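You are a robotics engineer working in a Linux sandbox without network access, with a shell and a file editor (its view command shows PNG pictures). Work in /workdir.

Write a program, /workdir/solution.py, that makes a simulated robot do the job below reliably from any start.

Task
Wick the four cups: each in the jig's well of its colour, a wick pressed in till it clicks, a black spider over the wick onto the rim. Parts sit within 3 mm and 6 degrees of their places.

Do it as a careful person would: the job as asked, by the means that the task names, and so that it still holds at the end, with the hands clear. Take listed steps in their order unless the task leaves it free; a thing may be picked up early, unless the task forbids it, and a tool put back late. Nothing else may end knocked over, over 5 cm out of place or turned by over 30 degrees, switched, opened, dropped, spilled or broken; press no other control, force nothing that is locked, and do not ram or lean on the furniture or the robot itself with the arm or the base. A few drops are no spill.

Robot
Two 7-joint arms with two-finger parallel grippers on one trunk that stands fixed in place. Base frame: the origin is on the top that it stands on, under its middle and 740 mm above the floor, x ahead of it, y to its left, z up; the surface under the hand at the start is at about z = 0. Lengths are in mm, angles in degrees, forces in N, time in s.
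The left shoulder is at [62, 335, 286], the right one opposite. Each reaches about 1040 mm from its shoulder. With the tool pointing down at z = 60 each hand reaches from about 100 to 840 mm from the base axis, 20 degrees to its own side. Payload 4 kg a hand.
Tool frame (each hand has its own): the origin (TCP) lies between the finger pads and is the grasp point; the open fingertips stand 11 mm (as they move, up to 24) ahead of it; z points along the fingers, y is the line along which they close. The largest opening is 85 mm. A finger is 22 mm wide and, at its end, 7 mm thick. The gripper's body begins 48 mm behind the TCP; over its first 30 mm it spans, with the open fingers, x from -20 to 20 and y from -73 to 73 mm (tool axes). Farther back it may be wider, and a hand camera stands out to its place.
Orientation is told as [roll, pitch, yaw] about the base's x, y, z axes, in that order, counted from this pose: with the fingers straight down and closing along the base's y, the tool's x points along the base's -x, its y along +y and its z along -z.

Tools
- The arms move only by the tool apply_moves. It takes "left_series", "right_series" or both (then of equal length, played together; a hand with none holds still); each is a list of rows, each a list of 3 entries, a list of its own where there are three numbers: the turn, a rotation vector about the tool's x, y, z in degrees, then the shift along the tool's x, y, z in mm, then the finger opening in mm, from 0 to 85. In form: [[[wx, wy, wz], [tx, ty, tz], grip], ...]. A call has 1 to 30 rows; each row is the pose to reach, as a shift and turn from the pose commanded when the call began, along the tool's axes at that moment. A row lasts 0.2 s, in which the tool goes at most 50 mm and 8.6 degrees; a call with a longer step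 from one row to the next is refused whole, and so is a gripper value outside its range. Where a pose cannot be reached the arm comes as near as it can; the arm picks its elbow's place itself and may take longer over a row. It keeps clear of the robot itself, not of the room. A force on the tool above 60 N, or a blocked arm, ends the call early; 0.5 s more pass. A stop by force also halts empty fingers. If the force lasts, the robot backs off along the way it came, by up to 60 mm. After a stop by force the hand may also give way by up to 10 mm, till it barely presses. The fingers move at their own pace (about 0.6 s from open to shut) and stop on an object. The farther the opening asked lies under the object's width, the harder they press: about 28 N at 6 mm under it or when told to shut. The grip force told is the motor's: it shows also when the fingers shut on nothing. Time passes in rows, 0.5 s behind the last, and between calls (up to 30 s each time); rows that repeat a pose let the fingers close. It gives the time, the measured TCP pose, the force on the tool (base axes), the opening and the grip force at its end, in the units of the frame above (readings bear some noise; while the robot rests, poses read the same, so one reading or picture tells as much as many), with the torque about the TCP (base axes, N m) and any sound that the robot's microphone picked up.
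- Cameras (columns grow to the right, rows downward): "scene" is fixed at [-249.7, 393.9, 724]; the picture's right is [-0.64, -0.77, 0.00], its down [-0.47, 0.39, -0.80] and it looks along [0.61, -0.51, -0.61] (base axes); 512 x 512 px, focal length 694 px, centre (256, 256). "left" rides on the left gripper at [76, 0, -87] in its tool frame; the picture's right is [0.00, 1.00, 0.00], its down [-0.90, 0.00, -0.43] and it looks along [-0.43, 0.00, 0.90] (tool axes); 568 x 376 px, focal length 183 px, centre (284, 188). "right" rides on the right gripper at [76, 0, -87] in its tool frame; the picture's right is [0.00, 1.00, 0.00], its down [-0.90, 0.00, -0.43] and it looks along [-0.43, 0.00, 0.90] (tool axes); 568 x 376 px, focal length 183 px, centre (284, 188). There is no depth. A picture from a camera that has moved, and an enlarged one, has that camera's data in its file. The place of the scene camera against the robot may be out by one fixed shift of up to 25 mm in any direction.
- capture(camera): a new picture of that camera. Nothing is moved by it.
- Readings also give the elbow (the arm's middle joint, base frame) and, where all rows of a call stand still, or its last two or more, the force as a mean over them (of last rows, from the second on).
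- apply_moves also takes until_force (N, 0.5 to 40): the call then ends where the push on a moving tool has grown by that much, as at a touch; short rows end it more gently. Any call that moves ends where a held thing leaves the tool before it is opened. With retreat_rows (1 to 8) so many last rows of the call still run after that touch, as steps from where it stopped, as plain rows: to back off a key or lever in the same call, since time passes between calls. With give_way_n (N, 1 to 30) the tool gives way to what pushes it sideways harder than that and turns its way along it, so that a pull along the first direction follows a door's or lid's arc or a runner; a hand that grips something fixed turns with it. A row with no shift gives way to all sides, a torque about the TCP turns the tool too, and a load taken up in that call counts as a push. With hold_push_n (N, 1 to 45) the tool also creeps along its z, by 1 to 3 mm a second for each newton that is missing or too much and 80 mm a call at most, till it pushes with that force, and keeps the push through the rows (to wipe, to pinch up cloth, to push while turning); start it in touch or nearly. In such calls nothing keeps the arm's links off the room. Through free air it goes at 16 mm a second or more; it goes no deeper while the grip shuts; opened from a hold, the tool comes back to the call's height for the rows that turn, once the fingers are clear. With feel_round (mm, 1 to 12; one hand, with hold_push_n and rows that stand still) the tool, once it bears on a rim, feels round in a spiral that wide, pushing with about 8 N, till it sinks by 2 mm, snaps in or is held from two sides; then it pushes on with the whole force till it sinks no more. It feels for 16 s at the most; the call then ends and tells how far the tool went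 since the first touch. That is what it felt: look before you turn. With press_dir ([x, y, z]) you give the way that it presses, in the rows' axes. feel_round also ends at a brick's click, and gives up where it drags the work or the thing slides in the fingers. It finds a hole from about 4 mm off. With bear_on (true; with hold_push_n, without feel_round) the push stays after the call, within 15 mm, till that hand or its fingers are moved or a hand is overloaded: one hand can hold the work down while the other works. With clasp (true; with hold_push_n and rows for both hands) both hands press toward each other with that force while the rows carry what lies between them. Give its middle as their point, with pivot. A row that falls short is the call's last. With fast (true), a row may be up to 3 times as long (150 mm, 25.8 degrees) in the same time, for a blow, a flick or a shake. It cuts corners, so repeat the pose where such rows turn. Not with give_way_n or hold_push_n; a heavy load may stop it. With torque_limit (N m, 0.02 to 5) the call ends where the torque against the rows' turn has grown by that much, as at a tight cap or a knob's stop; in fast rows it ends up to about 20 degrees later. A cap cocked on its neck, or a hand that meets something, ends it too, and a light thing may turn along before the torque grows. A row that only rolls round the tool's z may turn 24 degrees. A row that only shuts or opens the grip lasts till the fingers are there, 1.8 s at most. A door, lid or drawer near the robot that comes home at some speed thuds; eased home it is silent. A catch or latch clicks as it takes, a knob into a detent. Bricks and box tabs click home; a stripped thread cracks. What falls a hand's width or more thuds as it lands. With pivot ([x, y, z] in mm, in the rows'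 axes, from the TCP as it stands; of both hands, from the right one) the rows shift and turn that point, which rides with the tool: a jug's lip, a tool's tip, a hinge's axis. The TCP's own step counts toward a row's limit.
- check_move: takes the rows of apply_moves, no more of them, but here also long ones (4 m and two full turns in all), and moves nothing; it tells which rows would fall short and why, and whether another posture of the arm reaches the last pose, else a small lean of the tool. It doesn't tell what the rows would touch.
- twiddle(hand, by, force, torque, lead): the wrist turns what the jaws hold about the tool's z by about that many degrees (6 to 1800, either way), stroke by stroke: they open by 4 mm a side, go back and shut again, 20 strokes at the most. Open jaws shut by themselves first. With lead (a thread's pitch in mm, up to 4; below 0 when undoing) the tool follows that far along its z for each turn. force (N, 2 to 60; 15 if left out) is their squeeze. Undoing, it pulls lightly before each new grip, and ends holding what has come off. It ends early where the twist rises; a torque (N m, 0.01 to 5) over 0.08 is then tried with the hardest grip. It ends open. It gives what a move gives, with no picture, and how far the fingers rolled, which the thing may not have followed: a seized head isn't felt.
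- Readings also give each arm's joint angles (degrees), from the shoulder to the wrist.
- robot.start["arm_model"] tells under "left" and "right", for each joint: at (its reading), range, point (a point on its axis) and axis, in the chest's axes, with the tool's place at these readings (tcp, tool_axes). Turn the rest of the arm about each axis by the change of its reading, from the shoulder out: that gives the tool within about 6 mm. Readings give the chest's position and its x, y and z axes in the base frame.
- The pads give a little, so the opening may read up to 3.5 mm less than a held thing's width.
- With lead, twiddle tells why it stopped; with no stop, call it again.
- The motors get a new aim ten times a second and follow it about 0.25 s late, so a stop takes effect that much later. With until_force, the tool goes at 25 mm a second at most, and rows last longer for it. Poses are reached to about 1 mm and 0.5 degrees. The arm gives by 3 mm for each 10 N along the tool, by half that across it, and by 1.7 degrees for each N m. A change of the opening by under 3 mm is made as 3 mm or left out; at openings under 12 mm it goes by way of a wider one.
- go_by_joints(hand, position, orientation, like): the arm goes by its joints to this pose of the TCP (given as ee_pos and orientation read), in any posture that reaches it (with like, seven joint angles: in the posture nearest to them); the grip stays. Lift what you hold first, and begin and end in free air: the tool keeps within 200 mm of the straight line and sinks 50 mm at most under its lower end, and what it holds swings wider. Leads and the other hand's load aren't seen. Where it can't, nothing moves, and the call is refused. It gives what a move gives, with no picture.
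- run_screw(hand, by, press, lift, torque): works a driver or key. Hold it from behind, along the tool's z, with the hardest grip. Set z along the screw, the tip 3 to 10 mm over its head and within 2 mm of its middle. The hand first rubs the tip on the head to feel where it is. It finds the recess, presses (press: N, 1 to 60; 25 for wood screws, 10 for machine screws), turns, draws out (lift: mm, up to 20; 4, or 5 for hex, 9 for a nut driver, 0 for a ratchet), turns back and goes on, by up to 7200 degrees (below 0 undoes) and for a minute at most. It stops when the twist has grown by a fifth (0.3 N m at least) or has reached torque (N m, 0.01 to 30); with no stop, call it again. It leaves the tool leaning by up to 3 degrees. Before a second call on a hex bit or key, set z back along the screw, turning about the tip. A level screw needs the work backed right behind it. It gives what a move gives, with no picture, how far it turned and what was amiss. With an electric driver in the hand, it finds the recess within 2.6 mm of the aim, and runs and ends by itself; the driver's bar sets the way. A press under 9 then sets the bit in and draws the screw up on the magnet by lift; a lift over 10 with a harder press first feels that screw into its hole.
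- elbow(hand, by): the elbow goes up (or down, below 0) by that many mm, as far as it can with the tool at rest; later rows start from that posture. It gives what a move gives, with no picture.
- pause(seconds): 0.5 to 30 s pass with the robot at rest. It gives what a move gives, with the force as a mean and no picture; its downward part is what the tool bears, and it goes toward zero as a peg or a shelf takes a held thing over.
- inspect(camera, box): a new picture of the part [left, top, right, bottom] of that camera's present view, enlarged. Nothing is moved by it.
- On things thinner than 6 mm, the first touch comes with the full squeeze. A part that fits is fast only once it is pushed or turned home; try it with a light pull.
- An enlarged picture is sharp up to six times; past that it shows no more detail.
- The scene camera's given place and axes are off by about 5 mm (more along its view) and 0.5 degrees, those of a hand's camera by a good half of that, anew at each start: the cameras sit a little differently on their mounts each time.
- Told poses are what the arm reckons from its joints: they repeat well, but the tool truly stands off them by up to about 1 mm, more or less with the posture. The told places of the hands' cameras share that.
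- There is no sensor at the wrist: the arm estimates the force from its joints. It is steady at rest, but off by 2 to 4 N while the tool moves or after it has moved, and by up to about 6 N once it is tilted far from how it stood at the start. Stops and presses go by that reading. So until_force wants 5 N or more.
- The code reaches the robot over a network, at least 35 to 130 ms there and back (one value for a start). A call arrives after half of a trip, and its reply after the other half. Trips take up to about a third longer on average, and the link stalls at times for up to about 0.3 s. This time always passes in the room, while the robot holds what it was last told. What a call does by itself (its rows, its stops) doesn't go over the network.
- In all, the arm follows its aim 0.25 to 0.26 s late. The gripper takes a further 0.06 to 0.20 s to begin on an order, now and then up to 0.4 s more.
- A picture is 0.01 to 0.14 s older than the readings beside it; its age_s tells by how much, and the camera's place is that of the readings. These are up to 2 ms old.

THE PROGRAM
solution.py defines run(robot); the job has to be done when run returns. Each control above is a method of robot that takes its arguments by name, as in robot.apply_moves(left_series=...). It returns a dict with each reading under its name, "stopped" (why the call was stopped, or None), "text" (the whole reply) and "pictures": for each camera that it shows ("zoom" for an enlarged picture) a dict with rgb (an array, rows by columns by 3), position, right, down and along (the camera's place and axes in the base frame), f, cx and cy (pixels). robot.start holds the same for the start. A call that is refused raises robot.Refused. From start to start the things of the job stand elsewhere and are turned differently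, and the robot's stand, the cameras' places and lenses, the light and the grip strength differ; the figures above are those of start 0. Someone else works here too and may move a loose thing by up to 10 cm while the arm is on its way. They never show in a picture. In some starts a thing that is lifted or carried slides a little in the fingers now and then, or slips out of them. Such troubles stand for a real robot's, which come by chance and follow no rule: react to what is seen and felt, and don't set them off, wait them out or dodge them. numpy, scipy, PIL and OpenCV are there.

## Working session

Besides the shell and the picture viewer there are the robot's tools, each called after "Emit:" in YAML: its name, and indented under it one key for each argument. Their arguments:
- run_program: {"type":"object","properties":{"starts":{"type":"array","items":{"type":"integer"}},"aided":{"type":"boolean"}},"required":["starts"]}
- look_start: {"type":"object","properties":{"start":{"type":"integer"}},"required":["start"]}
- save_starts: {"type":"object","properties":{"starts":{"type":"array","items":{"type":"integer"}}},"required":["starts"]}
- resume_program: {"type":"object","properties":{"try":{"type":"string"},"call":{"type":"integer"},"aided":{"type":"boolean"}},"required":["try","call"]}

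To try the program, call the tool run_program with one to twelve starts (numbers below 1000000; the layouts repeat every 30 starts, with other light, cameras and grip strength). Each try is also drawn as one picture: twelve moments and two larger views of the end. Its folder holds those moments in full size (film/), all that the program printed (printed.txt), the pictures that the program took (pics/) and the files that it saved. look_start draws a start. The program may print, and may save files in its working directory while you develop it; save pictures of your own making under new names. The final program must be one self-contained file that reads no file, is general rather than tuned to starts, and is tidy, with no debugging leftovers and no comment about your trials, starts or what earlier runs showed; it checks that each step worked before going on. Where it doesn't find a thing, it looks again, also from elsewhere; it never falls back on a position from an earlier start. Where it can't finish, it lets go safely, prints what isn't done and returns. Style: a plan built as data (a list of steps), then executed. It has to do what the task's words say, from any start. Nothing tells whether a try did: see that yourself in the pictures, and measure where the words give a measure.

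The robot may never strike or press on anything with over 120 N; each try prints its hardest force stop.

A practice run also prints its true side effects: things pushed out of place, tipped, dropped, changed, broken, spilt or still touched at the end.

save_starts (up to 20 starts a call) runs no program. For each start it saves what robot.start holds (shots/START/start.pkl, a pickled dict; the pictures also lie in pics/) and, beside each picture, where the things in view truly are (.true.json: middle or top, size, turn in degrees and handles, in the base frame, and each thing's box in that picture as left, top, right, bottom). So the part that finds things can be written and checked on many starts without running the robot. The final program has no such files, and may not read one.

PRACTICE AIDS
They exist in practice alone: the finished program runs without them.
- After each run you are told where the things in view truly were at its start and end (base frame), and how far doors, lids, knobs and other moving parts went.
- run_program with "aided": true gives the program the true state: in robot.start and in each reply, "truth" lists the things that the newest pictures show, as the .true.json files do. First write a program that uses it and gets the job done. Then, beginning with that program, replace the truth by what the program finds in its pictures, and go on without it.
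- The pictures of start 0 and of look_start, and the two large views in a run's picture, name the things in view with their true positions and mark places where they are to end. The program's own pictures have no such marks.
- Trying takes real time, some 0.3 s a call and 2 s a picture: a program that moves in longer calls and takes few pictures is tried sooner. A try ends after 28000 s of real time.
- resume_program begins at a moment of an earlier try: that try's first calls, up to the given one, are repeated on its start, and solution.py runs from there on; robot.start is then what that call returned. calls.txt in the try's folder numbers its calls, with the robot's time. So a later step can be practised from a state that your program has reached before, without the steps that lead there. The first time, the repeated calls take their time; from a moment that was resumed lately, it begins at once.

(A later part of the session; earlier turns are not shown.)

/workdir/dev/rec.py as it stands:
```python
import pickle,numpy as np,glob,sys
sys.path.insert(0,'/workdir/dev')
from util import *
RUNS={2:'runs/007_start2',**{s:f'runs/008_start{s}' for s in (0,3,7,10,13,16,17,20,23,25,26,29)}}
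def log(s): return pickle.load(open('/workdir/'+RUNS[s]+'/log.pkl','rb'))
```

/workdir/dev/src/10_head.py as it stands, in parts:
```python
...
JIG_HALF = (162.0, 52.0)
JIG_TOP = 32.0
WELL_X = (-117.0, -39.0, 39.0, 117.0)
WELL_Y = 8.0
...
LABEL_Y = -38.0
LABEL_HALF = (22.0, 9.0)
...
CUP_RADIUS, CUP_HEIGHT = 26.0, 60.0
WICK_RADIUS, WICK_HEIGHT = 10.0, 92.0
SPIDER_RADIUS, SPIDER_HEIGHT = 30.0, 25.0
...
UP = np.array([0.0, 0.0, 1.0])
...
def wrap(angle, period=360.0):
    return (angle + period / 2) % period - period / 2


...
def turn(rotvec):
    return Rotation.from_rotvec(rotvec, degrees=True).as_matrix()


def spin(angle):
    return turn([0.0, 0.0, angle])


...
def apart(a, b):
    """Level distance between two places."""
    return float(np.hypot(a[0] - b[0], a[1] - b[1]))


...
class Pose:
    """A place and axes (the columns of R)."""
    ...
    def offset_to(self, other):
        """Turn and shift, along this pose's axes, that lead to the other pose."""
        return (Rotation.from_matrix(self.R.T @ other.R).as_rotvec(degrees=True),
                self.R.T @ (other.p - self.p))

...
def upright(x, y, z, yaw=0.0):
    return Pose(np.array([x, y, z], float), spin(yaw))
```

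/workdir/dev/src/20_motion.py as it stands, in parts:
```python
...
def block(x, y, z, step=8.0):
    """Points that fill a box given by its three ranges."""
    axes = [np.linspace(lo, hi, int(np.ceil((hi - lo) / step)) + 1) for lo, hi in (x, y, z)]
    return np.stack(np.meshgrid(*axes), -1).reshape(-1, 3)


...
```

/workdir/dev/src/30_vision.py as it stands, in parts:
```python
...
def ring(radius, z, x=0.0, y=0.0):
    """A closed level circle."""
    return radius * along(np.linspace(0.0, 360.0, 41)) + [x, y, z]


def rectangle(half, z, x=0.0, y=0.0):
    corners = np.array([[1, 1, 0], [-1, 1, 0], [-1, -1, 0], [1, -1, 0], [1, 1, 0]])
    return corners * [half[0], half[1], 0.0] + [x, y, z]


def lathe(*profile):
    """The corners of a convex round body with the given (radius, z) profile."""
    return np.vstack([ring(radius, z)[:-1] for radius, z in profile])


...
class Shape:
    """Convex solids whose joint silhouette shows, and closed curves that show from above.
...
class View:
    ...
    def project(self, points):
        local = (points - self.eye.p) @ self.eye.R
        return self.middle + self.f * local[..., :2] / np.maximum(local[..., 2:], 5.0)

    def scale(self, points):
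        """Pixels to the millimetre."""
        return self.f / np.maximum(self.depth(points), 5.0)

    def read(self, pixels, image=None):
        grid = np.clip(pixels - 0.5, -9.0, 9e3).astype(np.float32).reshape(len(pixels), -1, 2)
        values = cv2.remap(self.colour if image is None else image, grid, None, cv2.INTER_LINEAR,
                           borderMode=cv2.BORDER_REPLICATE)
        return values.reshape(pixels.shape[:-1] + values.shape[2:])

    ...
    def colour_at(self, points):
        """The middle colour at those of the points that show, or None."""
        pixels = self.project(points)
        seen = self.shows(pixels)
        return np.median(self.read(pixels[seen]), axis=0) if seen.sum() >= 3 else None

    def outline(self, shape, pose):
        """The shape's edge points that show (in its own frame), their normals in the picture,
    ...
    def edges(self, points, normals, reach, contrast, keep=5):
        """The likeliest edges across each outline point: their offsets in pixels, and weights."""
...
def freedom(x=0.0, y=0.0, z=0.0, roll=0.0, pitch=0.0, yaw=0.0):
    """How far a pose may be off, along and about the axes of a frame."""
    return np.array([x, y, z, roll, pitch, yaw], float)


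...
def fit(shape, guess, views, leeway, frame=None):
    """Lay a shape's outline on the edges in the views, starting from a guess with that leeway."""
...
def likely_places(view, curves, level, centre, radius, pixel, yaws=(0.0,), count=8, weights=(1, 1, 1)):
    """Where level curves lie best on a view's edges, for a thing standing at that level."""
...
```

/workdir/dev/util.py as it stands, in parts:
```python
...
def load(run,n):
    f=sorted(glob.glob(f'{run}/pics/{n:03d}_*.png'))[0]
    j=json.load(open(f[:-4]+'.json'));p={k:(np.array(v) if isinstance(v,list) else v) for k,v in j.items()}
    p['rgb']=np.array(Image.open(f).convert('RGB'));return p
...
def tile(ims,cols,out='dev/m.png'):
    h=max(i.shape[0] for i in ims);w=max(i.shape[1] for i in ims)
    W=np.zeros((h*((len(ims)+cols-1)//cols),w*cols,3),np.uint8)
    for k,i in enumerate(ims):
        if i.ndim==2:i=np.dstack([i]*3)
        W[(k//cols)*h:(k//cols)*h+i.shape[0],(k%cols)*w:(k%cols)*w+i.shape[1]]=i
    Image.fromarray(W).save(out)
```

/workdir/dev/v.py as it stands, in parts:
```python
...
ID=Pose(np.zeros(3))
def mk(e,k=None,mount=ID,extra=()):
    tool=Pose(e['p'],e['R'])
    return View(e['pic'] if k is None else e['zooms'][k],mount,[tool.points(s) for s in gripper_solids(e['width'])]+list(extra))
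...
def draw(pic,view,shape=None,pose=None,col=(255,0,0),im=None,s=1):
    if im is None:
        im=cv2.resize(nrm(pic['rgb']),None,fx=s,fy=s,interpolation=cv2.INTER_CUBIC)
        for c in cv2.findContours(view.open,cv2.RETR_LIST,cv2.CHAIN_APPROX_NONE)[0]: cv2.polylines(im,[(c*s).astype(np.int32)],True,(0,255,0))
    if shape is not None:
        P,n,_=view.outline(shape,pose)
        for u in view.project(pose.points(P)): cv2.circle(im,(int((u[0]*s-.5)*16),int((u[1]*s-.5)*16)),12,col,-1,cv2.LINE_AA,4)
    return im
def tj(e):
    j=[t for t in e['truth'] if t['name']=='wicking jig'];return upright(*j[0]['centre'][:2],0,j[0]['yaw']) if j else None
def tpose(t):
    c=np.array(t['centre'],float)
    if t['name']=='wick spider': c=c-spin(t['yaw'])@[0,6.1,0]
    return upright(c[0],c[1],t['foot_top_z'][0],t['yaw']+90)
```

View /workdir/dev/m.png

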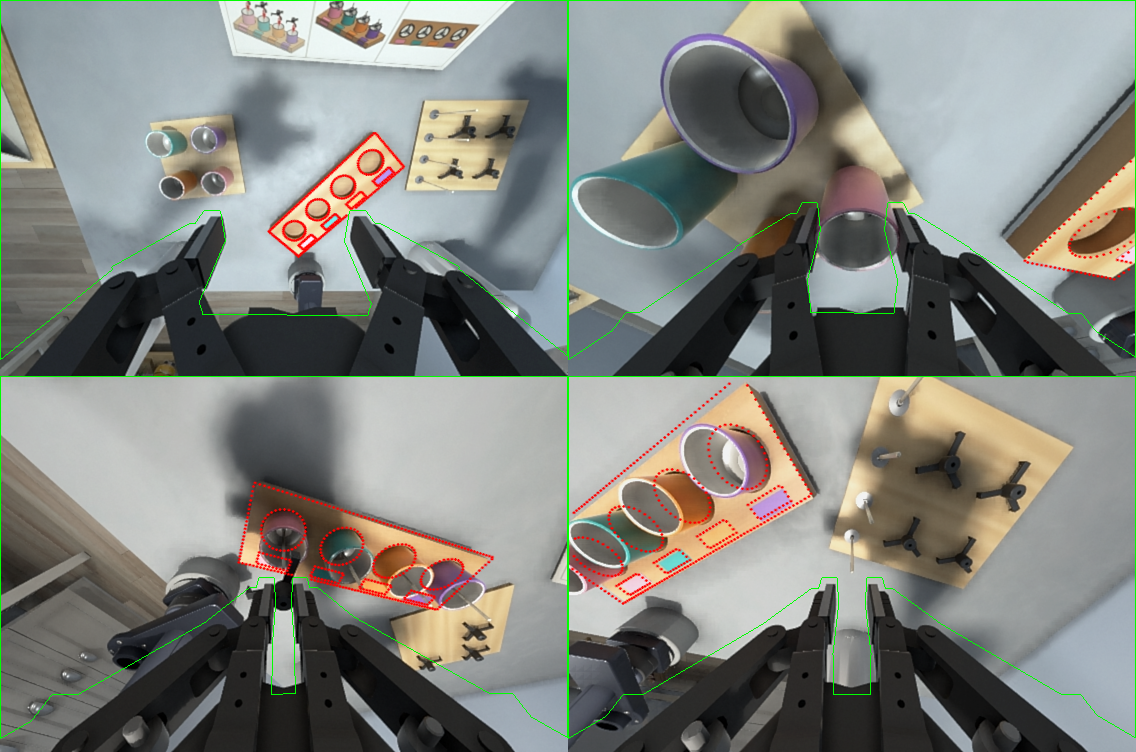

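```bash
cd /workdir && cat >> dev/src/30_vision.py <<'E'


def true_mount(sightings):
    """How a camera sits on its mount, and where the jig stands, from several sightings of the jig."""
    matches = [match for sighting in sightings for match in sighting.matches]
    rough = sightings[-1].pose

    def unpack(q):
        return (Pose(3.0 * q[:3], turn(0.4 * q[3:6])),
                upright(*(rough.p[:2] + 10.0 * q[6:8]), 0.0, rough.yaw + 2.0 * q[8]))

    def misses(q):
        mount, jig = unpack(q)
        parts = [q]
        for view, points, normals, pixels, weights in matches:
            view.eye = view.told @ mount
            miss = np.sum((view.project(jig.points(points)) - pixels) * normals, axis=1)
            parts.append(weights * miss / view.scale(jig.points(points)))
        return np.concatenate(parts)
    solution = optimize.least_squares(misses, np.zeros(9), loss="soft_l1")
    return *unpack(solution.x), float(np.sqrt(np.mean(solution.fun[9:] ** 2)))
E
cat > dev/t2.py <<'E'
exec(open('/workdir/dev/v.py').read())
JIG=Shape([],[rectangle(JIG_HALF,32)]+[rectangle(LABEL_HALF,32,x,LABEL_Y) for x in WELL_X]+[ring(27,32,x,WELL_Y) for x in WELL_X],any_edge,5.)
M={};R=[]
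for s in RUNS:
    L=log(s)
    for side in('left','right'):
        E=[e for e in L if e['tag'] in('survey','calib') and e['side']==side];T=tj(E[0]);out=[]
        for mode in(0,None):
            S=[fit(JIG,T,[mk(e,mode)],freedom(6,6,6,.6,.6,1)) for e in E]
            m,j,r=true_mount(S)
            S=[fit(JIG,j,[mk(e,mode,m)],freedom(1,1,1,.2,.2,.3)) for e in E]
            m,j,r=true_mount(S)
            if mode==0:
                M[s,side]=(m.p,m.R)
                for f in S:
                    v,P,n,px,w=f.matches[0];v.eye=v.told@m;Q=f.pose.points(P);R.append(np.column_stack([P,np.sum((px-v.project(Q))*n,1)/v.scale(Q),w]))
            out.append(f"{np.round(m.p,1)} {np.round(ID.offset_to(m)[0],2)} jig {np.round(j.p-T.p,1)[:2]} {wrap(j.yaw-T.yaw):.1f} rms {r:.2f}")
        print(s,side[0],' | '.join(out))
pickle.dump(M,open('dev/mounts.pkl','wb'))
R=np.vstack(R);R=R[R[:,4]>.3];x,y=R[:,0],R[:,1];lx=(x+117+39)%78-39
for n,k in dict(long=abs(y)>51.9,short=abs(x)>161.9,labtop=abs(y+29)<.1,labbot=abs(y+47)<.1,labside=(abs(abs(lx)-22)<.1)&(y<-29.1)&(y>-46.9),well=abs(np.hypot(lx,y-8)-27)<.3).items(): print(n,k.sum(),np.round(np.percentile(R[k,3],[25,50,75]),2))
E
python3 dev/t2.py
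```

```text
2 l [1.3 1.8 0.2] [ 0.24 -0.38  0.05] jig [-1.2  0. ] -0.0 rms 0.26 | [1.2 1.8 0.1] [ 0.21 -0.38  0.15] jig [-1.2  0. ] -0.1 rms 0.44
2 r [ 0.5 -2.2  5.5] [-0.32 -0.57 -0.04] jig [-0.4 -1.2] -0.0 rms 0.27 | [ 0.4 -2.1  5.3] [-0.3  -0.54  0.01] jig [-0.3 -1.1] -0.1 rms 0.41
0 l [0.9 1.  2. ] [-0.15  0.15  0.45] jig [ 0.8 -0.5] 0.2 rms 0.25 | [1.3 1.2 1.7] [-0.09  0.05  0.41] jig [ 1.  -0.6] 0.1 rms 0.44
0 r [ 3.6 -1.1 -3.2] [-0.14  0.18  0.22] jig [ 0.4 -1.2] 0.1 rms 0.30 | [ 3.5 -1.4 -3.2] [-0.21  0.16  0.34] jig [ 0.4 -1.3] -0.0 rms 0.48
3 l [3.  1.6 7.6] [-0.19 -0.06 -0.4 ] jig [-1.7 -0. ] 0.5 rms 0.36 | [3.3 1.9 7.6] [-0.13 -0.12 -0.51] jig [-1.6  0.1] 0.5 rms 0.60
3 r [ 2.5 -0.1 -6.2] [0.1  0.   0.14] jig [-0.6  0.3] 0.3 rms 0.30 | [ 2.4  0.4 -6.2] [0.18 0.02 0.09] jig [-0.6  0.2] 0.4 rms 0.49
7 l [ 0.6 -2.1 -0.8] [-0.16  0.23 -0.24] jig [0.4 1.2] 0.1 rms 0.25 | [ 1.1 -2.2 -1.1] [-0.19  0.11 -0.03] jig [0.3 1.1] -0.1 rms 0.42
7 r [-3.5 -2.1  4.5] [-0.07 -0.01 -0.1 ] jig [ 1.4 -0.3] -0.1 rms 0.26 | [-3.9 -2.1  4.3] [-0.08  0.04 -0.08] jig [ 1.3 -0.3] -0.1 rms 0.42
10 l [0.3 2.9 0.6] [ 0.12 -0.16  0.39] jig [-0.   0.4] -0.4 rms 0.26 | [0.2 3.2 0.5] [ 0.15 -0.17  0.54] jig [-0.1  0.3] -0.6 rms 0.46
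10 r [0.6 3.4 4.7] [-0.17  0.15 -0.27] jig [1.1 0.7] -0.2 rms 0.27 | [0.4 3.5 4.4] [-0.14  0.16 -0.26] jig [1.2 0.8] -0.2 rms 0.44
13 l [-3.8 -1.4 -0.5] [-0.28  0.3   0.01] jig [ 1.3 -0. ] -0.4 rms 0.29 | [-3.7 -1.6 -0.8] [-0.34  0.3  -0.01] jig [1.2 0.1] -0.3 rms 0.47
13 r [ 0.8 -2.7 -5.3] [-0.15 -0.05 -0.23] jig [1.5 0.5] -0.3 rms 0.28 | [ 0.4 -2.3 -5.5] [-0.08  0.   -0.14] jig [1.6 0.6] -0.4 rms 0.46
16 l [-4.5 -3.   0.3] [-0.32 -0.55 -0.05] jig [ 1.2 -0.1] 0.2 rms 0.29 | [-4.6 -2.3  0.3] [-0.18 -0.52 -0.04] jig [ 1.2 -0.1] 0.2 rms 0.49
16 r [-1.4 -1.2  0.3] [ 0.33 -0.13  0.01] jig [-0.1 -0.9] 0.0 rms 0.26 | [-1.7 -0.6  0.3] [ 0.42 -0.08  0.03] jig [-0.  -0.9] 0.0 rms 0.41
17 l [-2.2  0.5 -7.3] [-0.04  0.08 -0.24] jig [-0.3 -0. ] -0.4 rms 0.28 | [-2.   0.9 -7.5] [ 0.02  0.02 -0.21] jig [-0.3 -0. ] -0.4 rms 0.42
17 r [ 0.5 -3.   3.8] [0.04 0.09 0.3 ] jig [-0.2 -0.1] -0.5 rms 0.25 | [ 0.6 -2.9  3.8] [0.03 0.01 0.46] jig [-0.3 -0.1] -0.7 rms 0.39
20 l [ 1.6 -0.   3. ] [-0.09  0.37  0.01] jig [1.5 0.6] 0.2 rms 0.27 | [1.1 0.2 3.1] [-0.07  0.44  0.1 ] jig [1.7 0.8] 0.1 rms 0.47
20 r [-2.4  0.7 -0.3] [ 0.33  0.09 -0.1 ] jig [ 0.6 -1.1] -0.0 rms 0.27 | [-2.4  0.6 -0.2] [ 0.28  0.13 -0.09] jig [ 0.8 -1.3] -0.0 rms 0.45
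23 l [-0.4 -0.9  1.7] [ 0.22  0.46 -0.07] jig [-0.5  2.2] -0.2 rms 0.26 | [-0.6 -0.8  1.7] [ 0.22  0.51 -0.18] jig [-0.3  2.3] -0.1 rms 0.41
23 r [0.  1.4 0.8] [ 0.1   0.14 -0.02] jig [0.  1.3] 0.0 rms 0.29 | [-0.   1.5  0.9] [ 0.12  0.19 -0.09] jig [0.  1.2] 0.1 rms 0.44
25 l [-4.  -0.1  2.4] [-0.08  0.2   0.29] jig [0.9 0.8] -0.0 rms 0.29 | [-4.3 -0.2  2.6] [-0.13  0.23  0.35] jig [1.1 1.1] -0.1 rms 0.47
25 r [ 0.2  1.7 -0.9] [-0.2  -0.    0.17] jig [0.3 0.1] -0.0 rms 0.27 | [ 1.   1.5 -0.9] [-0.27 -0.1   0.09] jig [ 0.5 -0.1] 0.1 rms 0.44
26 l [ 1.2 -3.2  4.7] [-0.13  0.26 -0.23] jig [-0.   1.1] 0.3 rms 0.26 | [ 1.4 -2.9  4.7] [-0.11  0.22 -0.25] jig [-0.1  1.1] 0.3 rms 0.41
26 r [ 2.6 -1.6  6.1] [0.   0.08 0.03] jig [-0.9  1.6] 0.5 rms 0.26 | [ 2.5 -1.3  6.1] [0.04 0.09 0.2 ] jig [-0.7  1.5] 0.4 rms 0.40
29 l [ 0.1 -0.1  5.4] [ 0.02  0.08 -0.25] jig [ 0.6 -0.5] 0.1 rms 0.26 | [0.3 0.  5.4] [ 0.02  0.06 -0.23] jig [ 0.6 -0.5] 0.1 rms 0.46
29 r [-2.8 -1.5  0.9] [0.05 0.19 0.01] jig [0.3 0.5] 0.2 rms 0.26 | [-2.7 -0.9  0.8] [0.15 0.15 0.12] jig [0.4 0.5] 0.1 rms 0.44
long 12045 [0.1  0.22 0.37]
short 3048 [0.01 0.18 0.42]
labtop 3553 [-0.14  0.06  0.28]
labbot 3488 [-0.18  0.05  0.28]
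labside 2271 [-0.23  0.04  0.38]
well 10701 [-0.72 -0.33  0.28]
```

```bash
cd /workdir && cat >> dev/v.py <<'E'
MO={k:Pose(*v) for k,v in pickle.load(open('/workdir/dev/mounts.pkl','rb')).items()}
NAME={'cup':'candle cup','wick':'stiff wick','spider':'wick spider'}
def truth(e,kind,near): 
    c=[t for t in e['truth'] if t['name']==NAME[kind]]
    return min(c,key=lambda t:np.linalg.norm(tpose(t).p-near)) if c else None
E
cat > dev/t3.py <<'E'
exec(open('/workdir/dev/v.py').read())
CUP=Shape([lathe((26,0),(26,59),(25,60))],[ring(24.6,60)],colour_edge,2.)
WICK=Shape([lathe((10,0),(10,1),(2.5,5)),lathe((1.5,5),(1.5,92))],[],any_edge,1.)
def legs(b): return [b@spin(a).T for a in(0,120,240)]
SP=Shape([lathe((8,7),(8,25))]+legs(box((0,30),(-3.25,3.25),(7,10)))+legs(box((27,30),(-3.25,3.25),(0,10))),[],dark_inside,1.)
ims=[]
for s,i in((2,0),(13,1)):
  L=log(s)
  for kind,S in(('cup',CUP),('wick',WICK),('spider',SP)):
    e=[e for e in L if e['tag']=='pick '+kind][i];v=mk(e,0,MO[s,e['side']]);T=tpose(truth(e,kind,e['at']))
    f=fit(S,T,[v],freedom(2,2,0,0,0,3 if kind=='spider' else 0));print(kind,np.round(f.pose.p-T.p,1),round(wrap(f.pose.yaw-T.yaw),1),round(f.support,2))
    im=draw(e['zooms'][0],v,S,f.pose,s=2);u=(v.project(f.pose.p+UP*dict(cup=50,wick=20,spider=10)[kind])*2).astype(int);u=np.clip(u,[280,250],[1136-280,752-250])
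    ims.append(im[u[1]-250:u[1]+250,u[0]-280:u[0]+280])
tile([ims[k] for k in(0,3,1,4,2,5)],2)
E
python3 dev/t3.py
```

```text
cup [-1.7 -0.7  0. ] 0.0 0.53
wick [-0.6 -1.5  0. ] 0.0 0.79
spider [-0.9 -1.1  0. ] -0.7 0.75
cup [0.7 0.3 0. ] 0.0 0.49
wick [ 0.6 -0.2  0. ] 0.0 0.89
spider [ 1.1 -0.6  0. ] 0.5 0.69
```

View /workdir/dev/m.png

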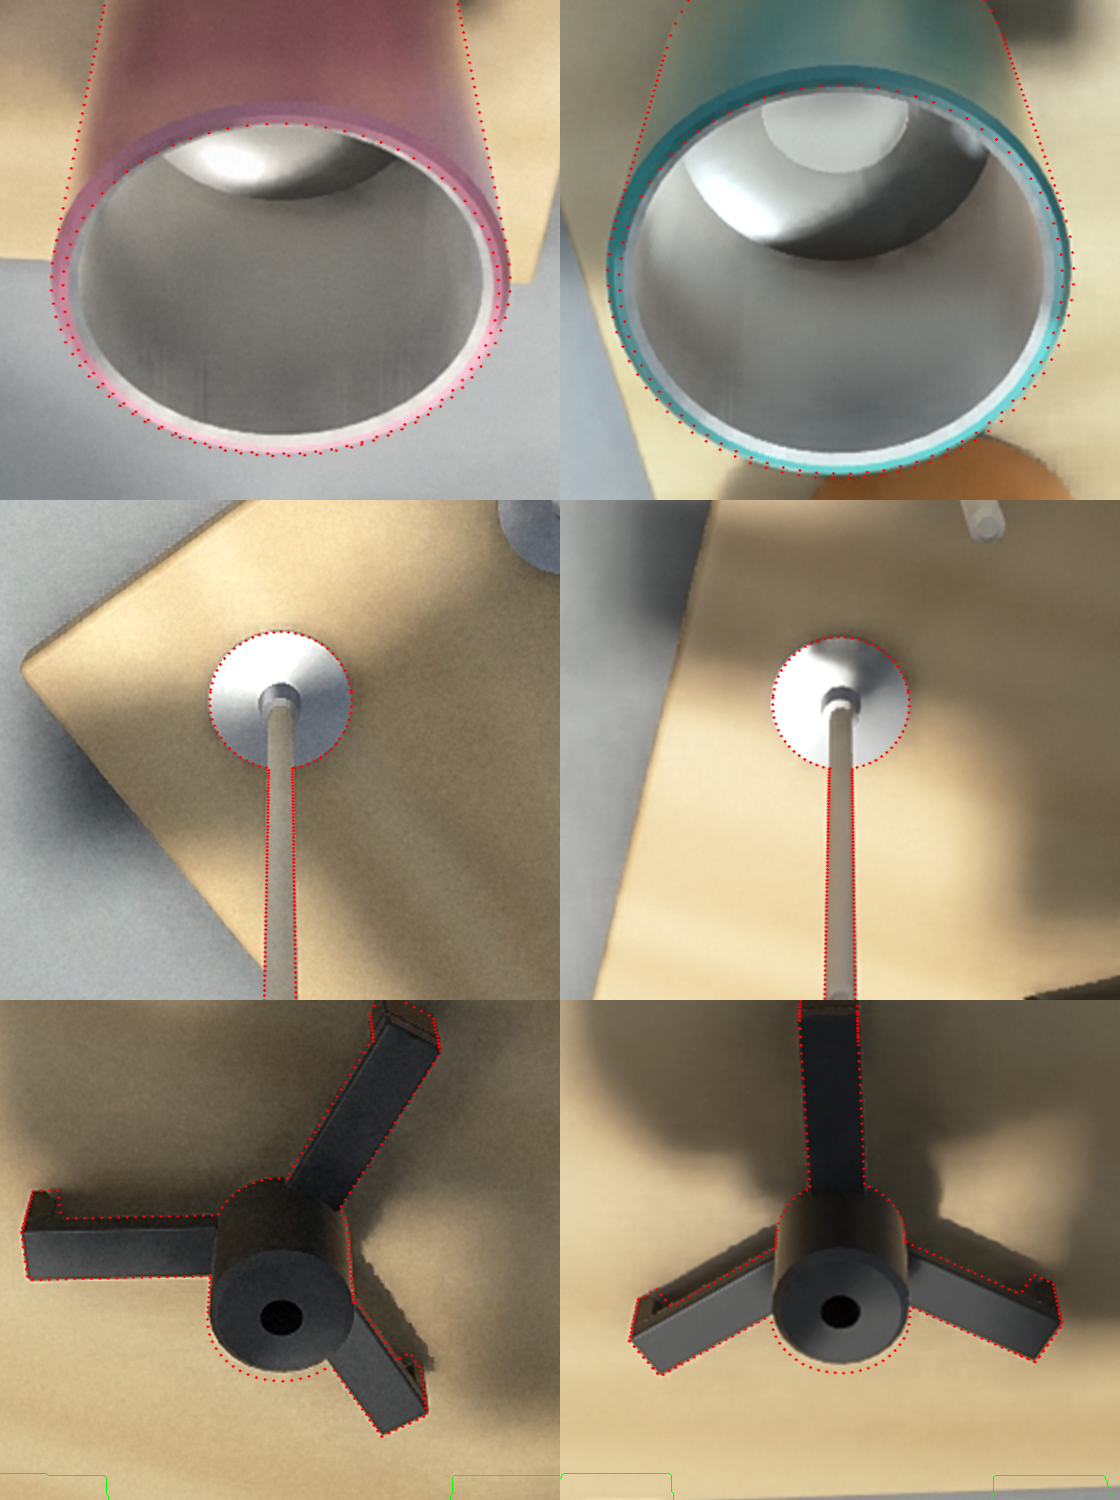

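```bash
cd /workdir && cat > dev/t4.py <<'E'
exec(open('/workdir/dev/v.py').read())
def legs(b): return [b@spin(a).T for a in(0,120,240)]
def cup(q): return Shape([lathe((q[0],0),(q[0],58)),lathe((q[1],q[2]),(q[1],q[3]),(q[4],60))],[ring(q[5],q[6])],colour_edge,2.)
def wick(q): return Shape([lathe((q[0],0),(q[0],q[1])),lathe((q[2],5),(q[2],q[3]))],[],any_edge,1.)
def sp(q): return Shape([lathe((q[0],7),(q[0],q[1]),(2.3,25))]+legs(box((0,q[2]),(-q[3],q[3]),(q[4],q[5])))+legs(np.vstack([box((q[6],q[2]),(-q[3],q[3]),(7,)),box((q[7],q[2]),(-q[3],q[3]),(0,))])),[],dark_inside,1.)
D={'cup':[],'wick':[],'spider':[]}
for s in (2,0,10,13,17,20,29):
  L=log(s)
  for kind in D:
    for e in [e for e in L if e['tag']=='pick '+kind][:4:2]:
        D[kind].append((mk(e,0,MO[s,e['side']]),tpose(truth(e,kind,e['at']))))
for kind,mkS,q in(('cup',cup,[25.6,26,57.5,59,25,24.1,60]),('wick',wick,[10,1,1.5,92]),('spider',sp,[8,23.5,30,3.1,7,10,26.8,28.5])):
    q=np.array(q,float)
    for it in range(3):
        P=[fit(mkS(q),T,[v],freedom(2,2,0,0,0,3 if kind=='spider' else 0)).pose for v,T in D[kind]]
        def sc(q):
            S=mkS(q);t=[]
            for (v,_),p in zip(D[kind],P):
                pts,n,_=v.outline(S,p);o,w=v.edges(p.points(pts),n,1.,S.contrast);t.append((w*np.exp(-.5*(o/(.25*v.scale(p.points(pts)))[:,None])**2)).max(1).mean())
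            return np.mean(t)
        for k in range(len(q)):
            c=[q+np.eye(len(q))[k]*d for d in(0,-.6,-.3,-.1,.1,.3,.6)];q=max(c,key=sc)
        print(kind,np.round(q,2),round(sc(q),3),'mean err',np.round(np.mean([p.p-T.p for p,(v,T) in zip(P,D[kind])],0),2))
E
python3 dev/t4.py
```

```text
cup [25.9 26.  58.1 59.  25.3 24.  60. ] 0.693 mean err [0.41 0.19 0.  ]
cup [25.8 25.9 58.7 59.1 25.2 24.  59.9] 0.712 mean err [0.33 0.21 0.  ]
cup [25.8 25.9 58.6 59.1 25.2 24.  59.9] 0.713 mean err [0.32 0.21 0.  ]
wick [10.   0.9  1.6 91.4] 0.879 mean err [-0.27 -0.63  0.  ]
wick [10.   0.9  1.6 90.8] 0.889 mean err [-0.28 -0.64  0.  ]
wick [10.   0.9  1.6 90.2] 0.897 mean err [-0.28 -0.63  0.  ]
spider [ 7.7 23.6 30.1  3.2  7.1 10.  26.5 28.2] 0.743 mean err [ 0.37 -0.33  0.  ]
spider [ 7.7 23.7 30.   3.3  7.4  9.7 26.2 28.2] 0.773 mean err [ 0.35 -0.32  0.  ]
spider [ 7.7 23.7 30.   3.4  7.5  9.7 26.2 28.3] 0.781 mean err [ 0.33 -0.32  0.  ]
```

```bash
cd /workdir && cat > dev/src/35_things.py <<'E'


# ---------------------------------------------------------------- the things

def threefold(solid):
    return [solid @ spin(angle).T for angle in (0.0, 120.0, 240.0)]


JIG = Shape([], [rectangle(JIG_HALF, JIG_TOP)]
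            + [rectangle(LABEL_HALF, JIG_TOP, x, LABEL_Y) for x in WELL_X]
            + [ring(26.8, JIG_TOP, x, WELL_Y) for x in WELL_X], any_edge, 5.0)
CUP = Shape([lathe((25.9, 0.0), (25.9, 59.0), (25.2, CUP_HEIGHT))], [ring(24.0, CUP_HEIGHT)], colour_edge, 2.0)
WICK = Shape([lathe((WICK_RADIUS, 0.0), (WICK_RADIUS, 1.0), (2.5, 4.0)), lathe((1.6, 4.0), (1.6, 91.5))],
             [], any_edge, 1.0)
SPIDER = Shape([lathe((7.7, 7.0), (7.7, 23.7), (2.3, SPIDER_HEIGHT))]
               + threefold(box((0, SPIDER_RADIUS), (-3.3, 3.3), (7.3, 9.8)))
               + threefold(np.vstack([box((26.3, SPIDER_RADIUS), (-3.3, 3.3), (7.3,)),
                                      box((28.3, SPIDER_RADIUS), (-3.3, 3.3), (0.0,))])), [], dark_inside, 1.0)
E
cat > dev/t5.py <<'E'
exec(open('/workdir/dev/v.py').read());exec(open('/workdir/dev/src/35_things.py').read())
def ang(v): return np.degrees(np.arctan2(v[2],v[1]))
DISC=Shape(WICK.solids[:1],[],any_edge,1.);STEM=Shape(WICK.solids[1:],[],any_edge,1.)
def sup(S,p,v):
    pts,n,sh=v.outline(S,p)
    if len(pts)<8: return 0
    o,w=v.edges(p.points(pts),n,1.,S.contrast);b=np.hypot(.55+.2*v.blur,.25*v.scale(p.points(pts)));return float((w*np.exp(-.5*(o/b[:,None])**2)).max(1).mean())
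legline=[c for y in(-3.6,3.6) for c in threefold(np.array([[8,y,9],[30,y,9.]]))]+threefold(np.array([[30,-3,7],[30,3,7.]]))
K={'cup':(CUP,[ring(24,60)],(0,),1.5,(.3,1,1)),'wick':(WICK,[ring(10,1)],(0,),1.,(1,1,1)),'spider':(SPIDER,legline,np.arange(0,120,8.),1.2,(1,0,0))}
import collections;G=collections.defaultdict(list)
for s in RUNS:
  L=log(s)
  for e in L:
    if e['tag']!='survey':continue
    v=mk(e,1,MO[s,e['side']]);c=(300,300 if e['side']=='left' else -300)
    for kind in(['cup'] if e['side']=='left' else ['wick','spider']):
        S,cur,yaws,px,wt=K[kind];t=time.time();C=likely_places(v,cur,8,c,230,px,yaws,8,wt);hit=0;rank=[]
        for n,p in enumerate(C):
            f=fit(S,p,[v],freedom(2,2,0,0,0,5 if kind=='spider' else 0));T=tpose(truth(e,kind,f.pose.p));ok=apart(T.p,f.pose.p)<5;hit+=ok
            if ok:rank.append(n)
            x=[f.support,f.seen]
            if kind=='wick':x+=[sup(DISC,f.pose,v),sup(STEM,f.pose,v)]
            if kind=='cup':
                a,b=v.colour_at(f.pose.points(ring(25.2,59.7))),v.colour_at(f.pose.points(ring(19,60)));d=a-b if a is not None and b is not None else np.zeros(3);x+=[np.hypot(d[1],d[2]),ang(d)]
            if kind=='spider':
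                a,b=v.colour_at(f.pose.points(np.vstack(threefold(np.linspace([10,0,9],[28,0,9],8))))),v.colour_at(f.pose.points(ring(22,9)));x+=[(a-b)[0] if a is not None and b is not None else 0]
            G[kind,ok].append(x+[s])
        print(s,kind,rank,end='; ')
print()
for k in sorted(G): 
    A=np.array(G[k]);print(k,len(A));print(np.round(np.percentile(A[:,:-1],[0,5,50,95,100],axis=0).T,2))
A=np.array(G['cup',True]);print(np.round(A[np.argsort(A[:,3])][:,2:4].T,1).tolist())
E
python3 dev/t5.py
```

```text
2 cup [0, 1, 3, 4]; 2 wick [0, 1, 2, 3]; 2 spider [0, 1, 2, 3]; 0 cup [0, 1, 2, 3]; 0 wick [0, 1, 2, 3]; 0 spider [0, 1, 2, 3, 4, 5]; 3 cup [0, 1, 4]; 3 wick [0, 1, 2, 3]; 3 spider [0, 1, 2, 3, 4]; 7 cup [0, 1, 2, 3]; 7 wick [0, 1, 2, 3]; 7 spider [0, 1, 2, 3, 4]; 10 cup [0, 1, 2, 3]; 10 wick [0, 1, 2, 3]; 10 spider [0, 1, 2, 3]; 13 cup [0, 1, 2, 3]; 13 wick [0, 1, 2, 3]; 13 spider [0, 1, 2, 3]; 16 cup [0, 1, 2, 3]; 16 wick [0, 1, 2, 3]; 16 spider [0, 1, 2, 3]; 17 cup [0, 1, 2, 3]; 17 wick [0, 1, 2, 3]; 17 spider [0, 1, 2, 3, 4, 5, 6, 7]; 20 cup [0, 1, 2, 4]; 20 wick [0, 1, 2]; 20 spider [0, 1, 2, 3, 4]; 23 cup [0, 1, 2, 3]; 23 wick [0, 1, 2, 3]; 23 spider [0, 1, 2, 7]; 25 cup [0, 1, 2, 5]; 25 wick [0, 1, 2]; 25 spider [0, 1, 3, 5]; 26 cup [0, 1, 2, 3]; 26 wick [0, 1, 2, 3]; 26 spider [0, 1, 2, 3, 4]; 29 cup [0, 1, 2, 3]; 29 wick [0, 1, 2, 3]; 29 spider [0, 1, 2, 6]; 
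('cup', False) 53
[[ 1.1000e-01  1.3000e-01  1.7000e-01  3.2000e-01  3.4000e-01]
 [ 6.5000e-01  7.5000e-01  1.0000e+00  1.0000e+00  1.0000e+00]
 [ 3.0000e-02  4.0000e-02  1.3000e-01  2.9000e-01  5.0000e-01]
 [-1.7831e+02 -1.3276e+02  7.0760e+01  1.5449e+02  1.7935e+02]]
('cup', True) 51
[[ 2.9000e-01  3.7000e-01  5.0000e-01  6.3000e-01  7.0000e-01]
 [ 5.2000e-01  6.6000e-01  1.0000e+00  1.0000e+00  1.0000e+00]
 [ 2.0000e-02  4.0000e-02  1.1000e-01  2.4000e-01  2.8000e-01]
 [-1.4787e+02 -1.4672e+02 -2.2610e+01  5.0770e+01  6.0430e+01]]
('spider', False) 42
[[ 0.08  0.15  0.31  0.43  0.44]
 [ 0.83  1.    1.    1.    1.  ]
 [-0.9  -0.86 -0.45 -0.    0.26]]
('spider', True) 62
[[ 0.38  0.42  0.68  0.85  0.88]
 [ 0.56  1.    1.    1.    1.  ]
 [-0.87 -0.75 -0.65 -0.5  -0.46]]
('wick', False) 54
[[0.11 0.13 0.23 0.34 0.53]
 [0.43 0.51 1.   1.   1.  ]
 [0.24 0.3  0.41 0.51 0.57]
 [0.01 0.04 0.12 0.28 0.34]]
('wick', True) 50
[[0.62 0.66 0.8  0.88 0.88]
 [0.64 0.98 1.   1.   1.  ]
 [0.73 0.76 0.82 0.87 0.88]
 [0.46 0.56 0.75 0.86 0.88]]
[[0.3, 0.2, 0.3, 0.2, 0.1, 0.3, 0.2, 0.2, 0.2, 0.1, 0.1, 0.1, 0.1, 0.1, 0.1, 0.2, 0.2, 0.1, 0.1, 0.2, 0.2, 0.2, 0.2, 0.1, 0.1, 0.1, 0.0, 0.0, 0.1, 0.1, 0.1, 0.1, 0.1, 0.1, 0.1, 0.1, 0.1, 0.1, 0.0, 0.0, 0.0, 0.0, 0.1, 0.1, 0.1, 0.1, 0.0, 0.2, 0.1, 0.1, 0.1], [-147.9, -147.4, -147.0, -146.4, -145.9, -145.7, -144.8, -144.6, -142.2, -137.7, -137.6, -135.1, -87.0, -69.0, -64.0, -61.8, -60.3, -60.2, -59.7, -58.6, -58.5, -55.6, -55.4, -55.3, -50.7, -22.6, -15.2, -14.0, -1.8, -0.4, -0.0, 0.1, 3.5, 12.3, 14.0, 15.1, 15.2, 16.9, 20.1, 29.8, 40.4, 40.7, 42.3, 43.1, 46.0, 46.9, 47.6, 50.1, 51.4, 57.8, 60.4]]
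```

```bash
cd /workdir && cat > dev/t6.py <<'E'
exec(open('/workdir/dev/v.py').read());exec(open('/workdir/dev/src/35_things.py').read())
np.set_printoptions(suppress=True,linewidth=200)
def ang(v): return np.degrees(np.arctan2(v[2],v[1]))
def cup_hue(view,pose):
    wall=pose.points(lathe((26,46),(26,51),(26,56)));out=wall-pose.points(UP*51);to=view.eye.p-wall
    facing=np.sum(out*to,1)/26/np.linalg.norm(to,axis=1)>.25
    a=view.colour_at(wall[facing]) if facing.sum()>5 else None
    if a is None:a=view.colour_at(pose.points(ring(25,59.8)))
    b=view.colour_at(pose.points(lathe((19,60),(13,60))))
    return None if a is None or b is None else a-b
import collections;G=collections.defaultdict(list);LB=[]
LEAF=Shape([np.array([[0,-210,0],[0,210,0],[132.5,210,265],[132.5,-210,265.]])],[],bright_inside,6.)
for s in RUNS:
  L=log(s)
  e=L[2];v=mk(e,1,MO[s,'left']);cups=[tpose(t) for t in e['truth'] if t['name']=='candle cup']
  cups=sorted(cups,key=lambda p:p.p[0]);near=sorted(cups[:2],key=lambda p:p.p[1]);far=sorted(cups[2:],key=lambda p:p.p[1]);order=[near[0],far[1],near[1],far[0]]
  for i,p in enumerate(order):
    d=cup_hue(v,fit(CUP,p,[v],freedom(2,2)).pose)
    if d is not None:G['survey',i].append([np.hypot(*d[1:]),ang(d)])
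  for e in L:
    if e['tag'] in('pick cup','placed cup'):
        v=mk(e,0,MO[s,'left']);p=tpose(truth(e,'cup',e.get('at',e.get('dest'))));f=fit(CUP,p,[v],freedom(2,2));d=cup_hue(v,f.pose)
        G[e['tag'],e['i']].append([np.hypot(*d[1:]),ang(d),f.support])
    if e['tag'] in('survey','calib'):
        v=mk(e,0,MO[s,e['side']]);j=tj(e);row=[]
        for x in WELL_X:
            a=v.colour_at(j.points(block((x-16,x+16),(-43,-33),(32,32),5)));b=v.colour_at(j.points(np.vstack([block((x-33,x-28),(-46,-30),(32,32),5),block((x+28,x+33),(-46,-30),(32,32),5)])))
            row+=[np.nan]*2 if a is None or b is None else list((a-b)[1:])
        LB.append(row)
    if e['tag']=='survey':
        v=mk(e,None,MO[s,e['side']]);lf=[t for t in e['truth'] if t['name']=='wicking leaflet']
        T=upright(*lf[0]['centre'][:2],0,lf[0]['yaw']+90)@upright(-96.5,0,0)
        C=likely_places(v,[np.array([[0,-210,0],[0,210,0.]])],0,(500,0),250,3.,np.arange(-24,25,2.),12,(1,0,0));F=[fit(LEAF,c,[v],freedom(5,40,0,0,0,2),c) for c in C]
        b=max(F,key=lambda f:f.support*f.seen**.5);print(s,np.round(b.pose.p-T.p)[:2],round(wrap(b.pose.yaw-T.yaw),1),round(b.seen,2),sorted([round(f.support,2) for f in F])[::-1][:3],end=' | ' if e['side']=='left' else '\n')
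for k in sorted(G): print(k,len(G[k]),np.round(np.percentile(G[k],[0,50,100],axis=0).T,2).tolist())
print(np.round(np.nanpercentile(LB,[0,5,50,95,100],axis=0),2))
E
python3 dev/t6.py; grep -h "press" runs/008*/printed.txt | awk '{print}' | sed -E 's/.*\] \[(.*)\] (\[.*)/\1 \2/' | awk '{printf "%s%s ", $3,($4=="[]"?"!":"")} END{print ""}'
```

```text
2 [-1. -0.] 0.5 0.55 [0.7, 0.67, 0.63] | 2 [-1. -1.] 0.5 0.53 [0.82, 0.82, 0.82]
0 [ 1. -2.] -0.2 0.48 [0.87, 0.44, 0.38] | 0 [ 1. -2.] -0.3 0.49 [0.79, 0.29, 0.24]
3 [-2.  1.] -0.2 0.45 [0.85, 0.85, 0.42] | 3 [0. 0.] -0.3 0.47 [0.86, 0.45, 0.42]
7 [2. 2.] 0.1 0.44 [0.88, 0.88, 0.55] | 7 [ 2. -0.] -0.2 0.43 [0.88, 0.88, 0.88]
10 [ 0. -0.] -0.4 0.55 [0.69, 0.67, 0.67] | 10 [2. 2.] -0.2 0.54 [0.79, 0.77, 0.76]
13 [3. 1.] -0.1 0.44 [0.87, 0.87, 0.87] | 13 [3. 2.] -0.2 0.45 [0.87, 0.87, 0.33]
16 [-0.  1.] 0.6 0.63 [0.59, 0.59, 0.42] | 16 [-0. -0.] 0.5 0.57 [0.77, 0.77, 0.57]
17 [ 1. -0.] 0.2 0.48 [0.86, 0.32, 0.32] | 17 [ 1. -1.] -0.1 0.47 [0.84, 0.84, 0.38]
20 [ 1. -1.] 0.5 0.59 [0.67, 0.59, 0.59] | 20 [-0. -1.] 0.2 0.64 [0.67, 0.67, 0.59]
23 [1. 1.] 0.1 0.47 [0.84, 0.84, 0.84] | 23 [1. 1.] 0.3 0.47 [0.83, 0.83, 0.83]
25 [ 0. -0.] -0.3 0.56 [0.73, 0.67, 0.67] | 25 [-0.  0.] -0.3 0.58 [0.67, 0.67, 0.66]
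26 [1. 1.] -0.0 0.52 [0.85, 0.83, 0.82] | 26 [-0.  4.] 0.2 0.52 [0.84, 0.81, 0.79]
29 [ 2. -1.] -0.3 0.45 [0.88, 0.88, 0.35] | 29 [1. 1.] -0.2 0.45 [0.86, 0.31, 0.29]
('pick cup', 0) 13 [[0.21, 0.23, 0.38], [13.47, 30.61, 42.14], [0.58, 0.68, 0.74]]
('pick cup', 1) 13 [[0.07, 0.13, 0.25], [-178.62, -158.94, 176.7], [0.57, 0.66, 0.73]]
('pick cup', 2) 13 [[0.46, 0.5, 0.76], [59.99, 62.75, 63.39], [0.71, 0.8, 0.84]]
('pick cup', 3) 13 [[0.1, 0.12, 0.24], [-66.89, -42.34, -22.43], [0.58, 0.66, 0.7]]
('placed cup', 0) 12 [[0.25, 0.26, 0.46], [13.46, 17.88, 21.55], [0.52, 0.67, 0.73]]
('placed cup', 1) 12 [[0.07, 0.15, 0.23], [-167.82, -161.24, 154.63], [0.66, 0.72, 0.76]]
('placed cup', 2) 13 [[0.57, 0.71, 0.8], [53.35, 65.43, 68.19], [0.63, 0.72, 0.76]]
('placed cup', 3) 12 [[0.15, 0.21, 0.34], [-51.19, -26.86, 28.71], [0.55, 0.71, 0.78]]
('survey', 0) 13 [[0.21, 0.23, 0.31], [10.24, 20.46, 29.39]]
('survey', 1) 13 [[0.1, 0.23, 0.47], [-173.26, -155.97, -149.41]]
('survey', 2) 13 [[0.46, 0.53, 0.84], [58.65, 61.15, 63.64]]
('survey', 3) 13 [[0.15, 0.16, 0.4], [-64.26, -46.29, -40.81]]
[[-0.05 -0.43 -0.96 -0.93 -0.07  0.   -0.05 -1.02]
 [ 0.   -0.29 -0.69 -0.63 -0.02  0.05 -0.01 -0.65]
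 [ 0.06 -0.26 -0.54 -0.51  0.08  0.21  0.01 -0.56]
 [ 0.12 -0.21 -0.43 -0.4   0.16  0.39  0.04 -0.44]
 [ 0.12 -0.14 -0.37 -0.38  0.22  0.45  0.1  -0.35]]
-0.5 1.2 4.3 6.2 10.7 11.2 8.5 9.4 11. 0.7 2.1 1.8 2.1 9.7! 7.9 9.2 12.4 4.4 2.3 19.8! 10.2 2.3 2.5 3.2 2.1 1.4 11.3 0. 11.6 7.4 3.3 2.8 15.4! 7.2 3.2 3.2 2.8 2.6 3.7 3.5 1.4 9.7 9.4 8. 2.3 1.7 
```

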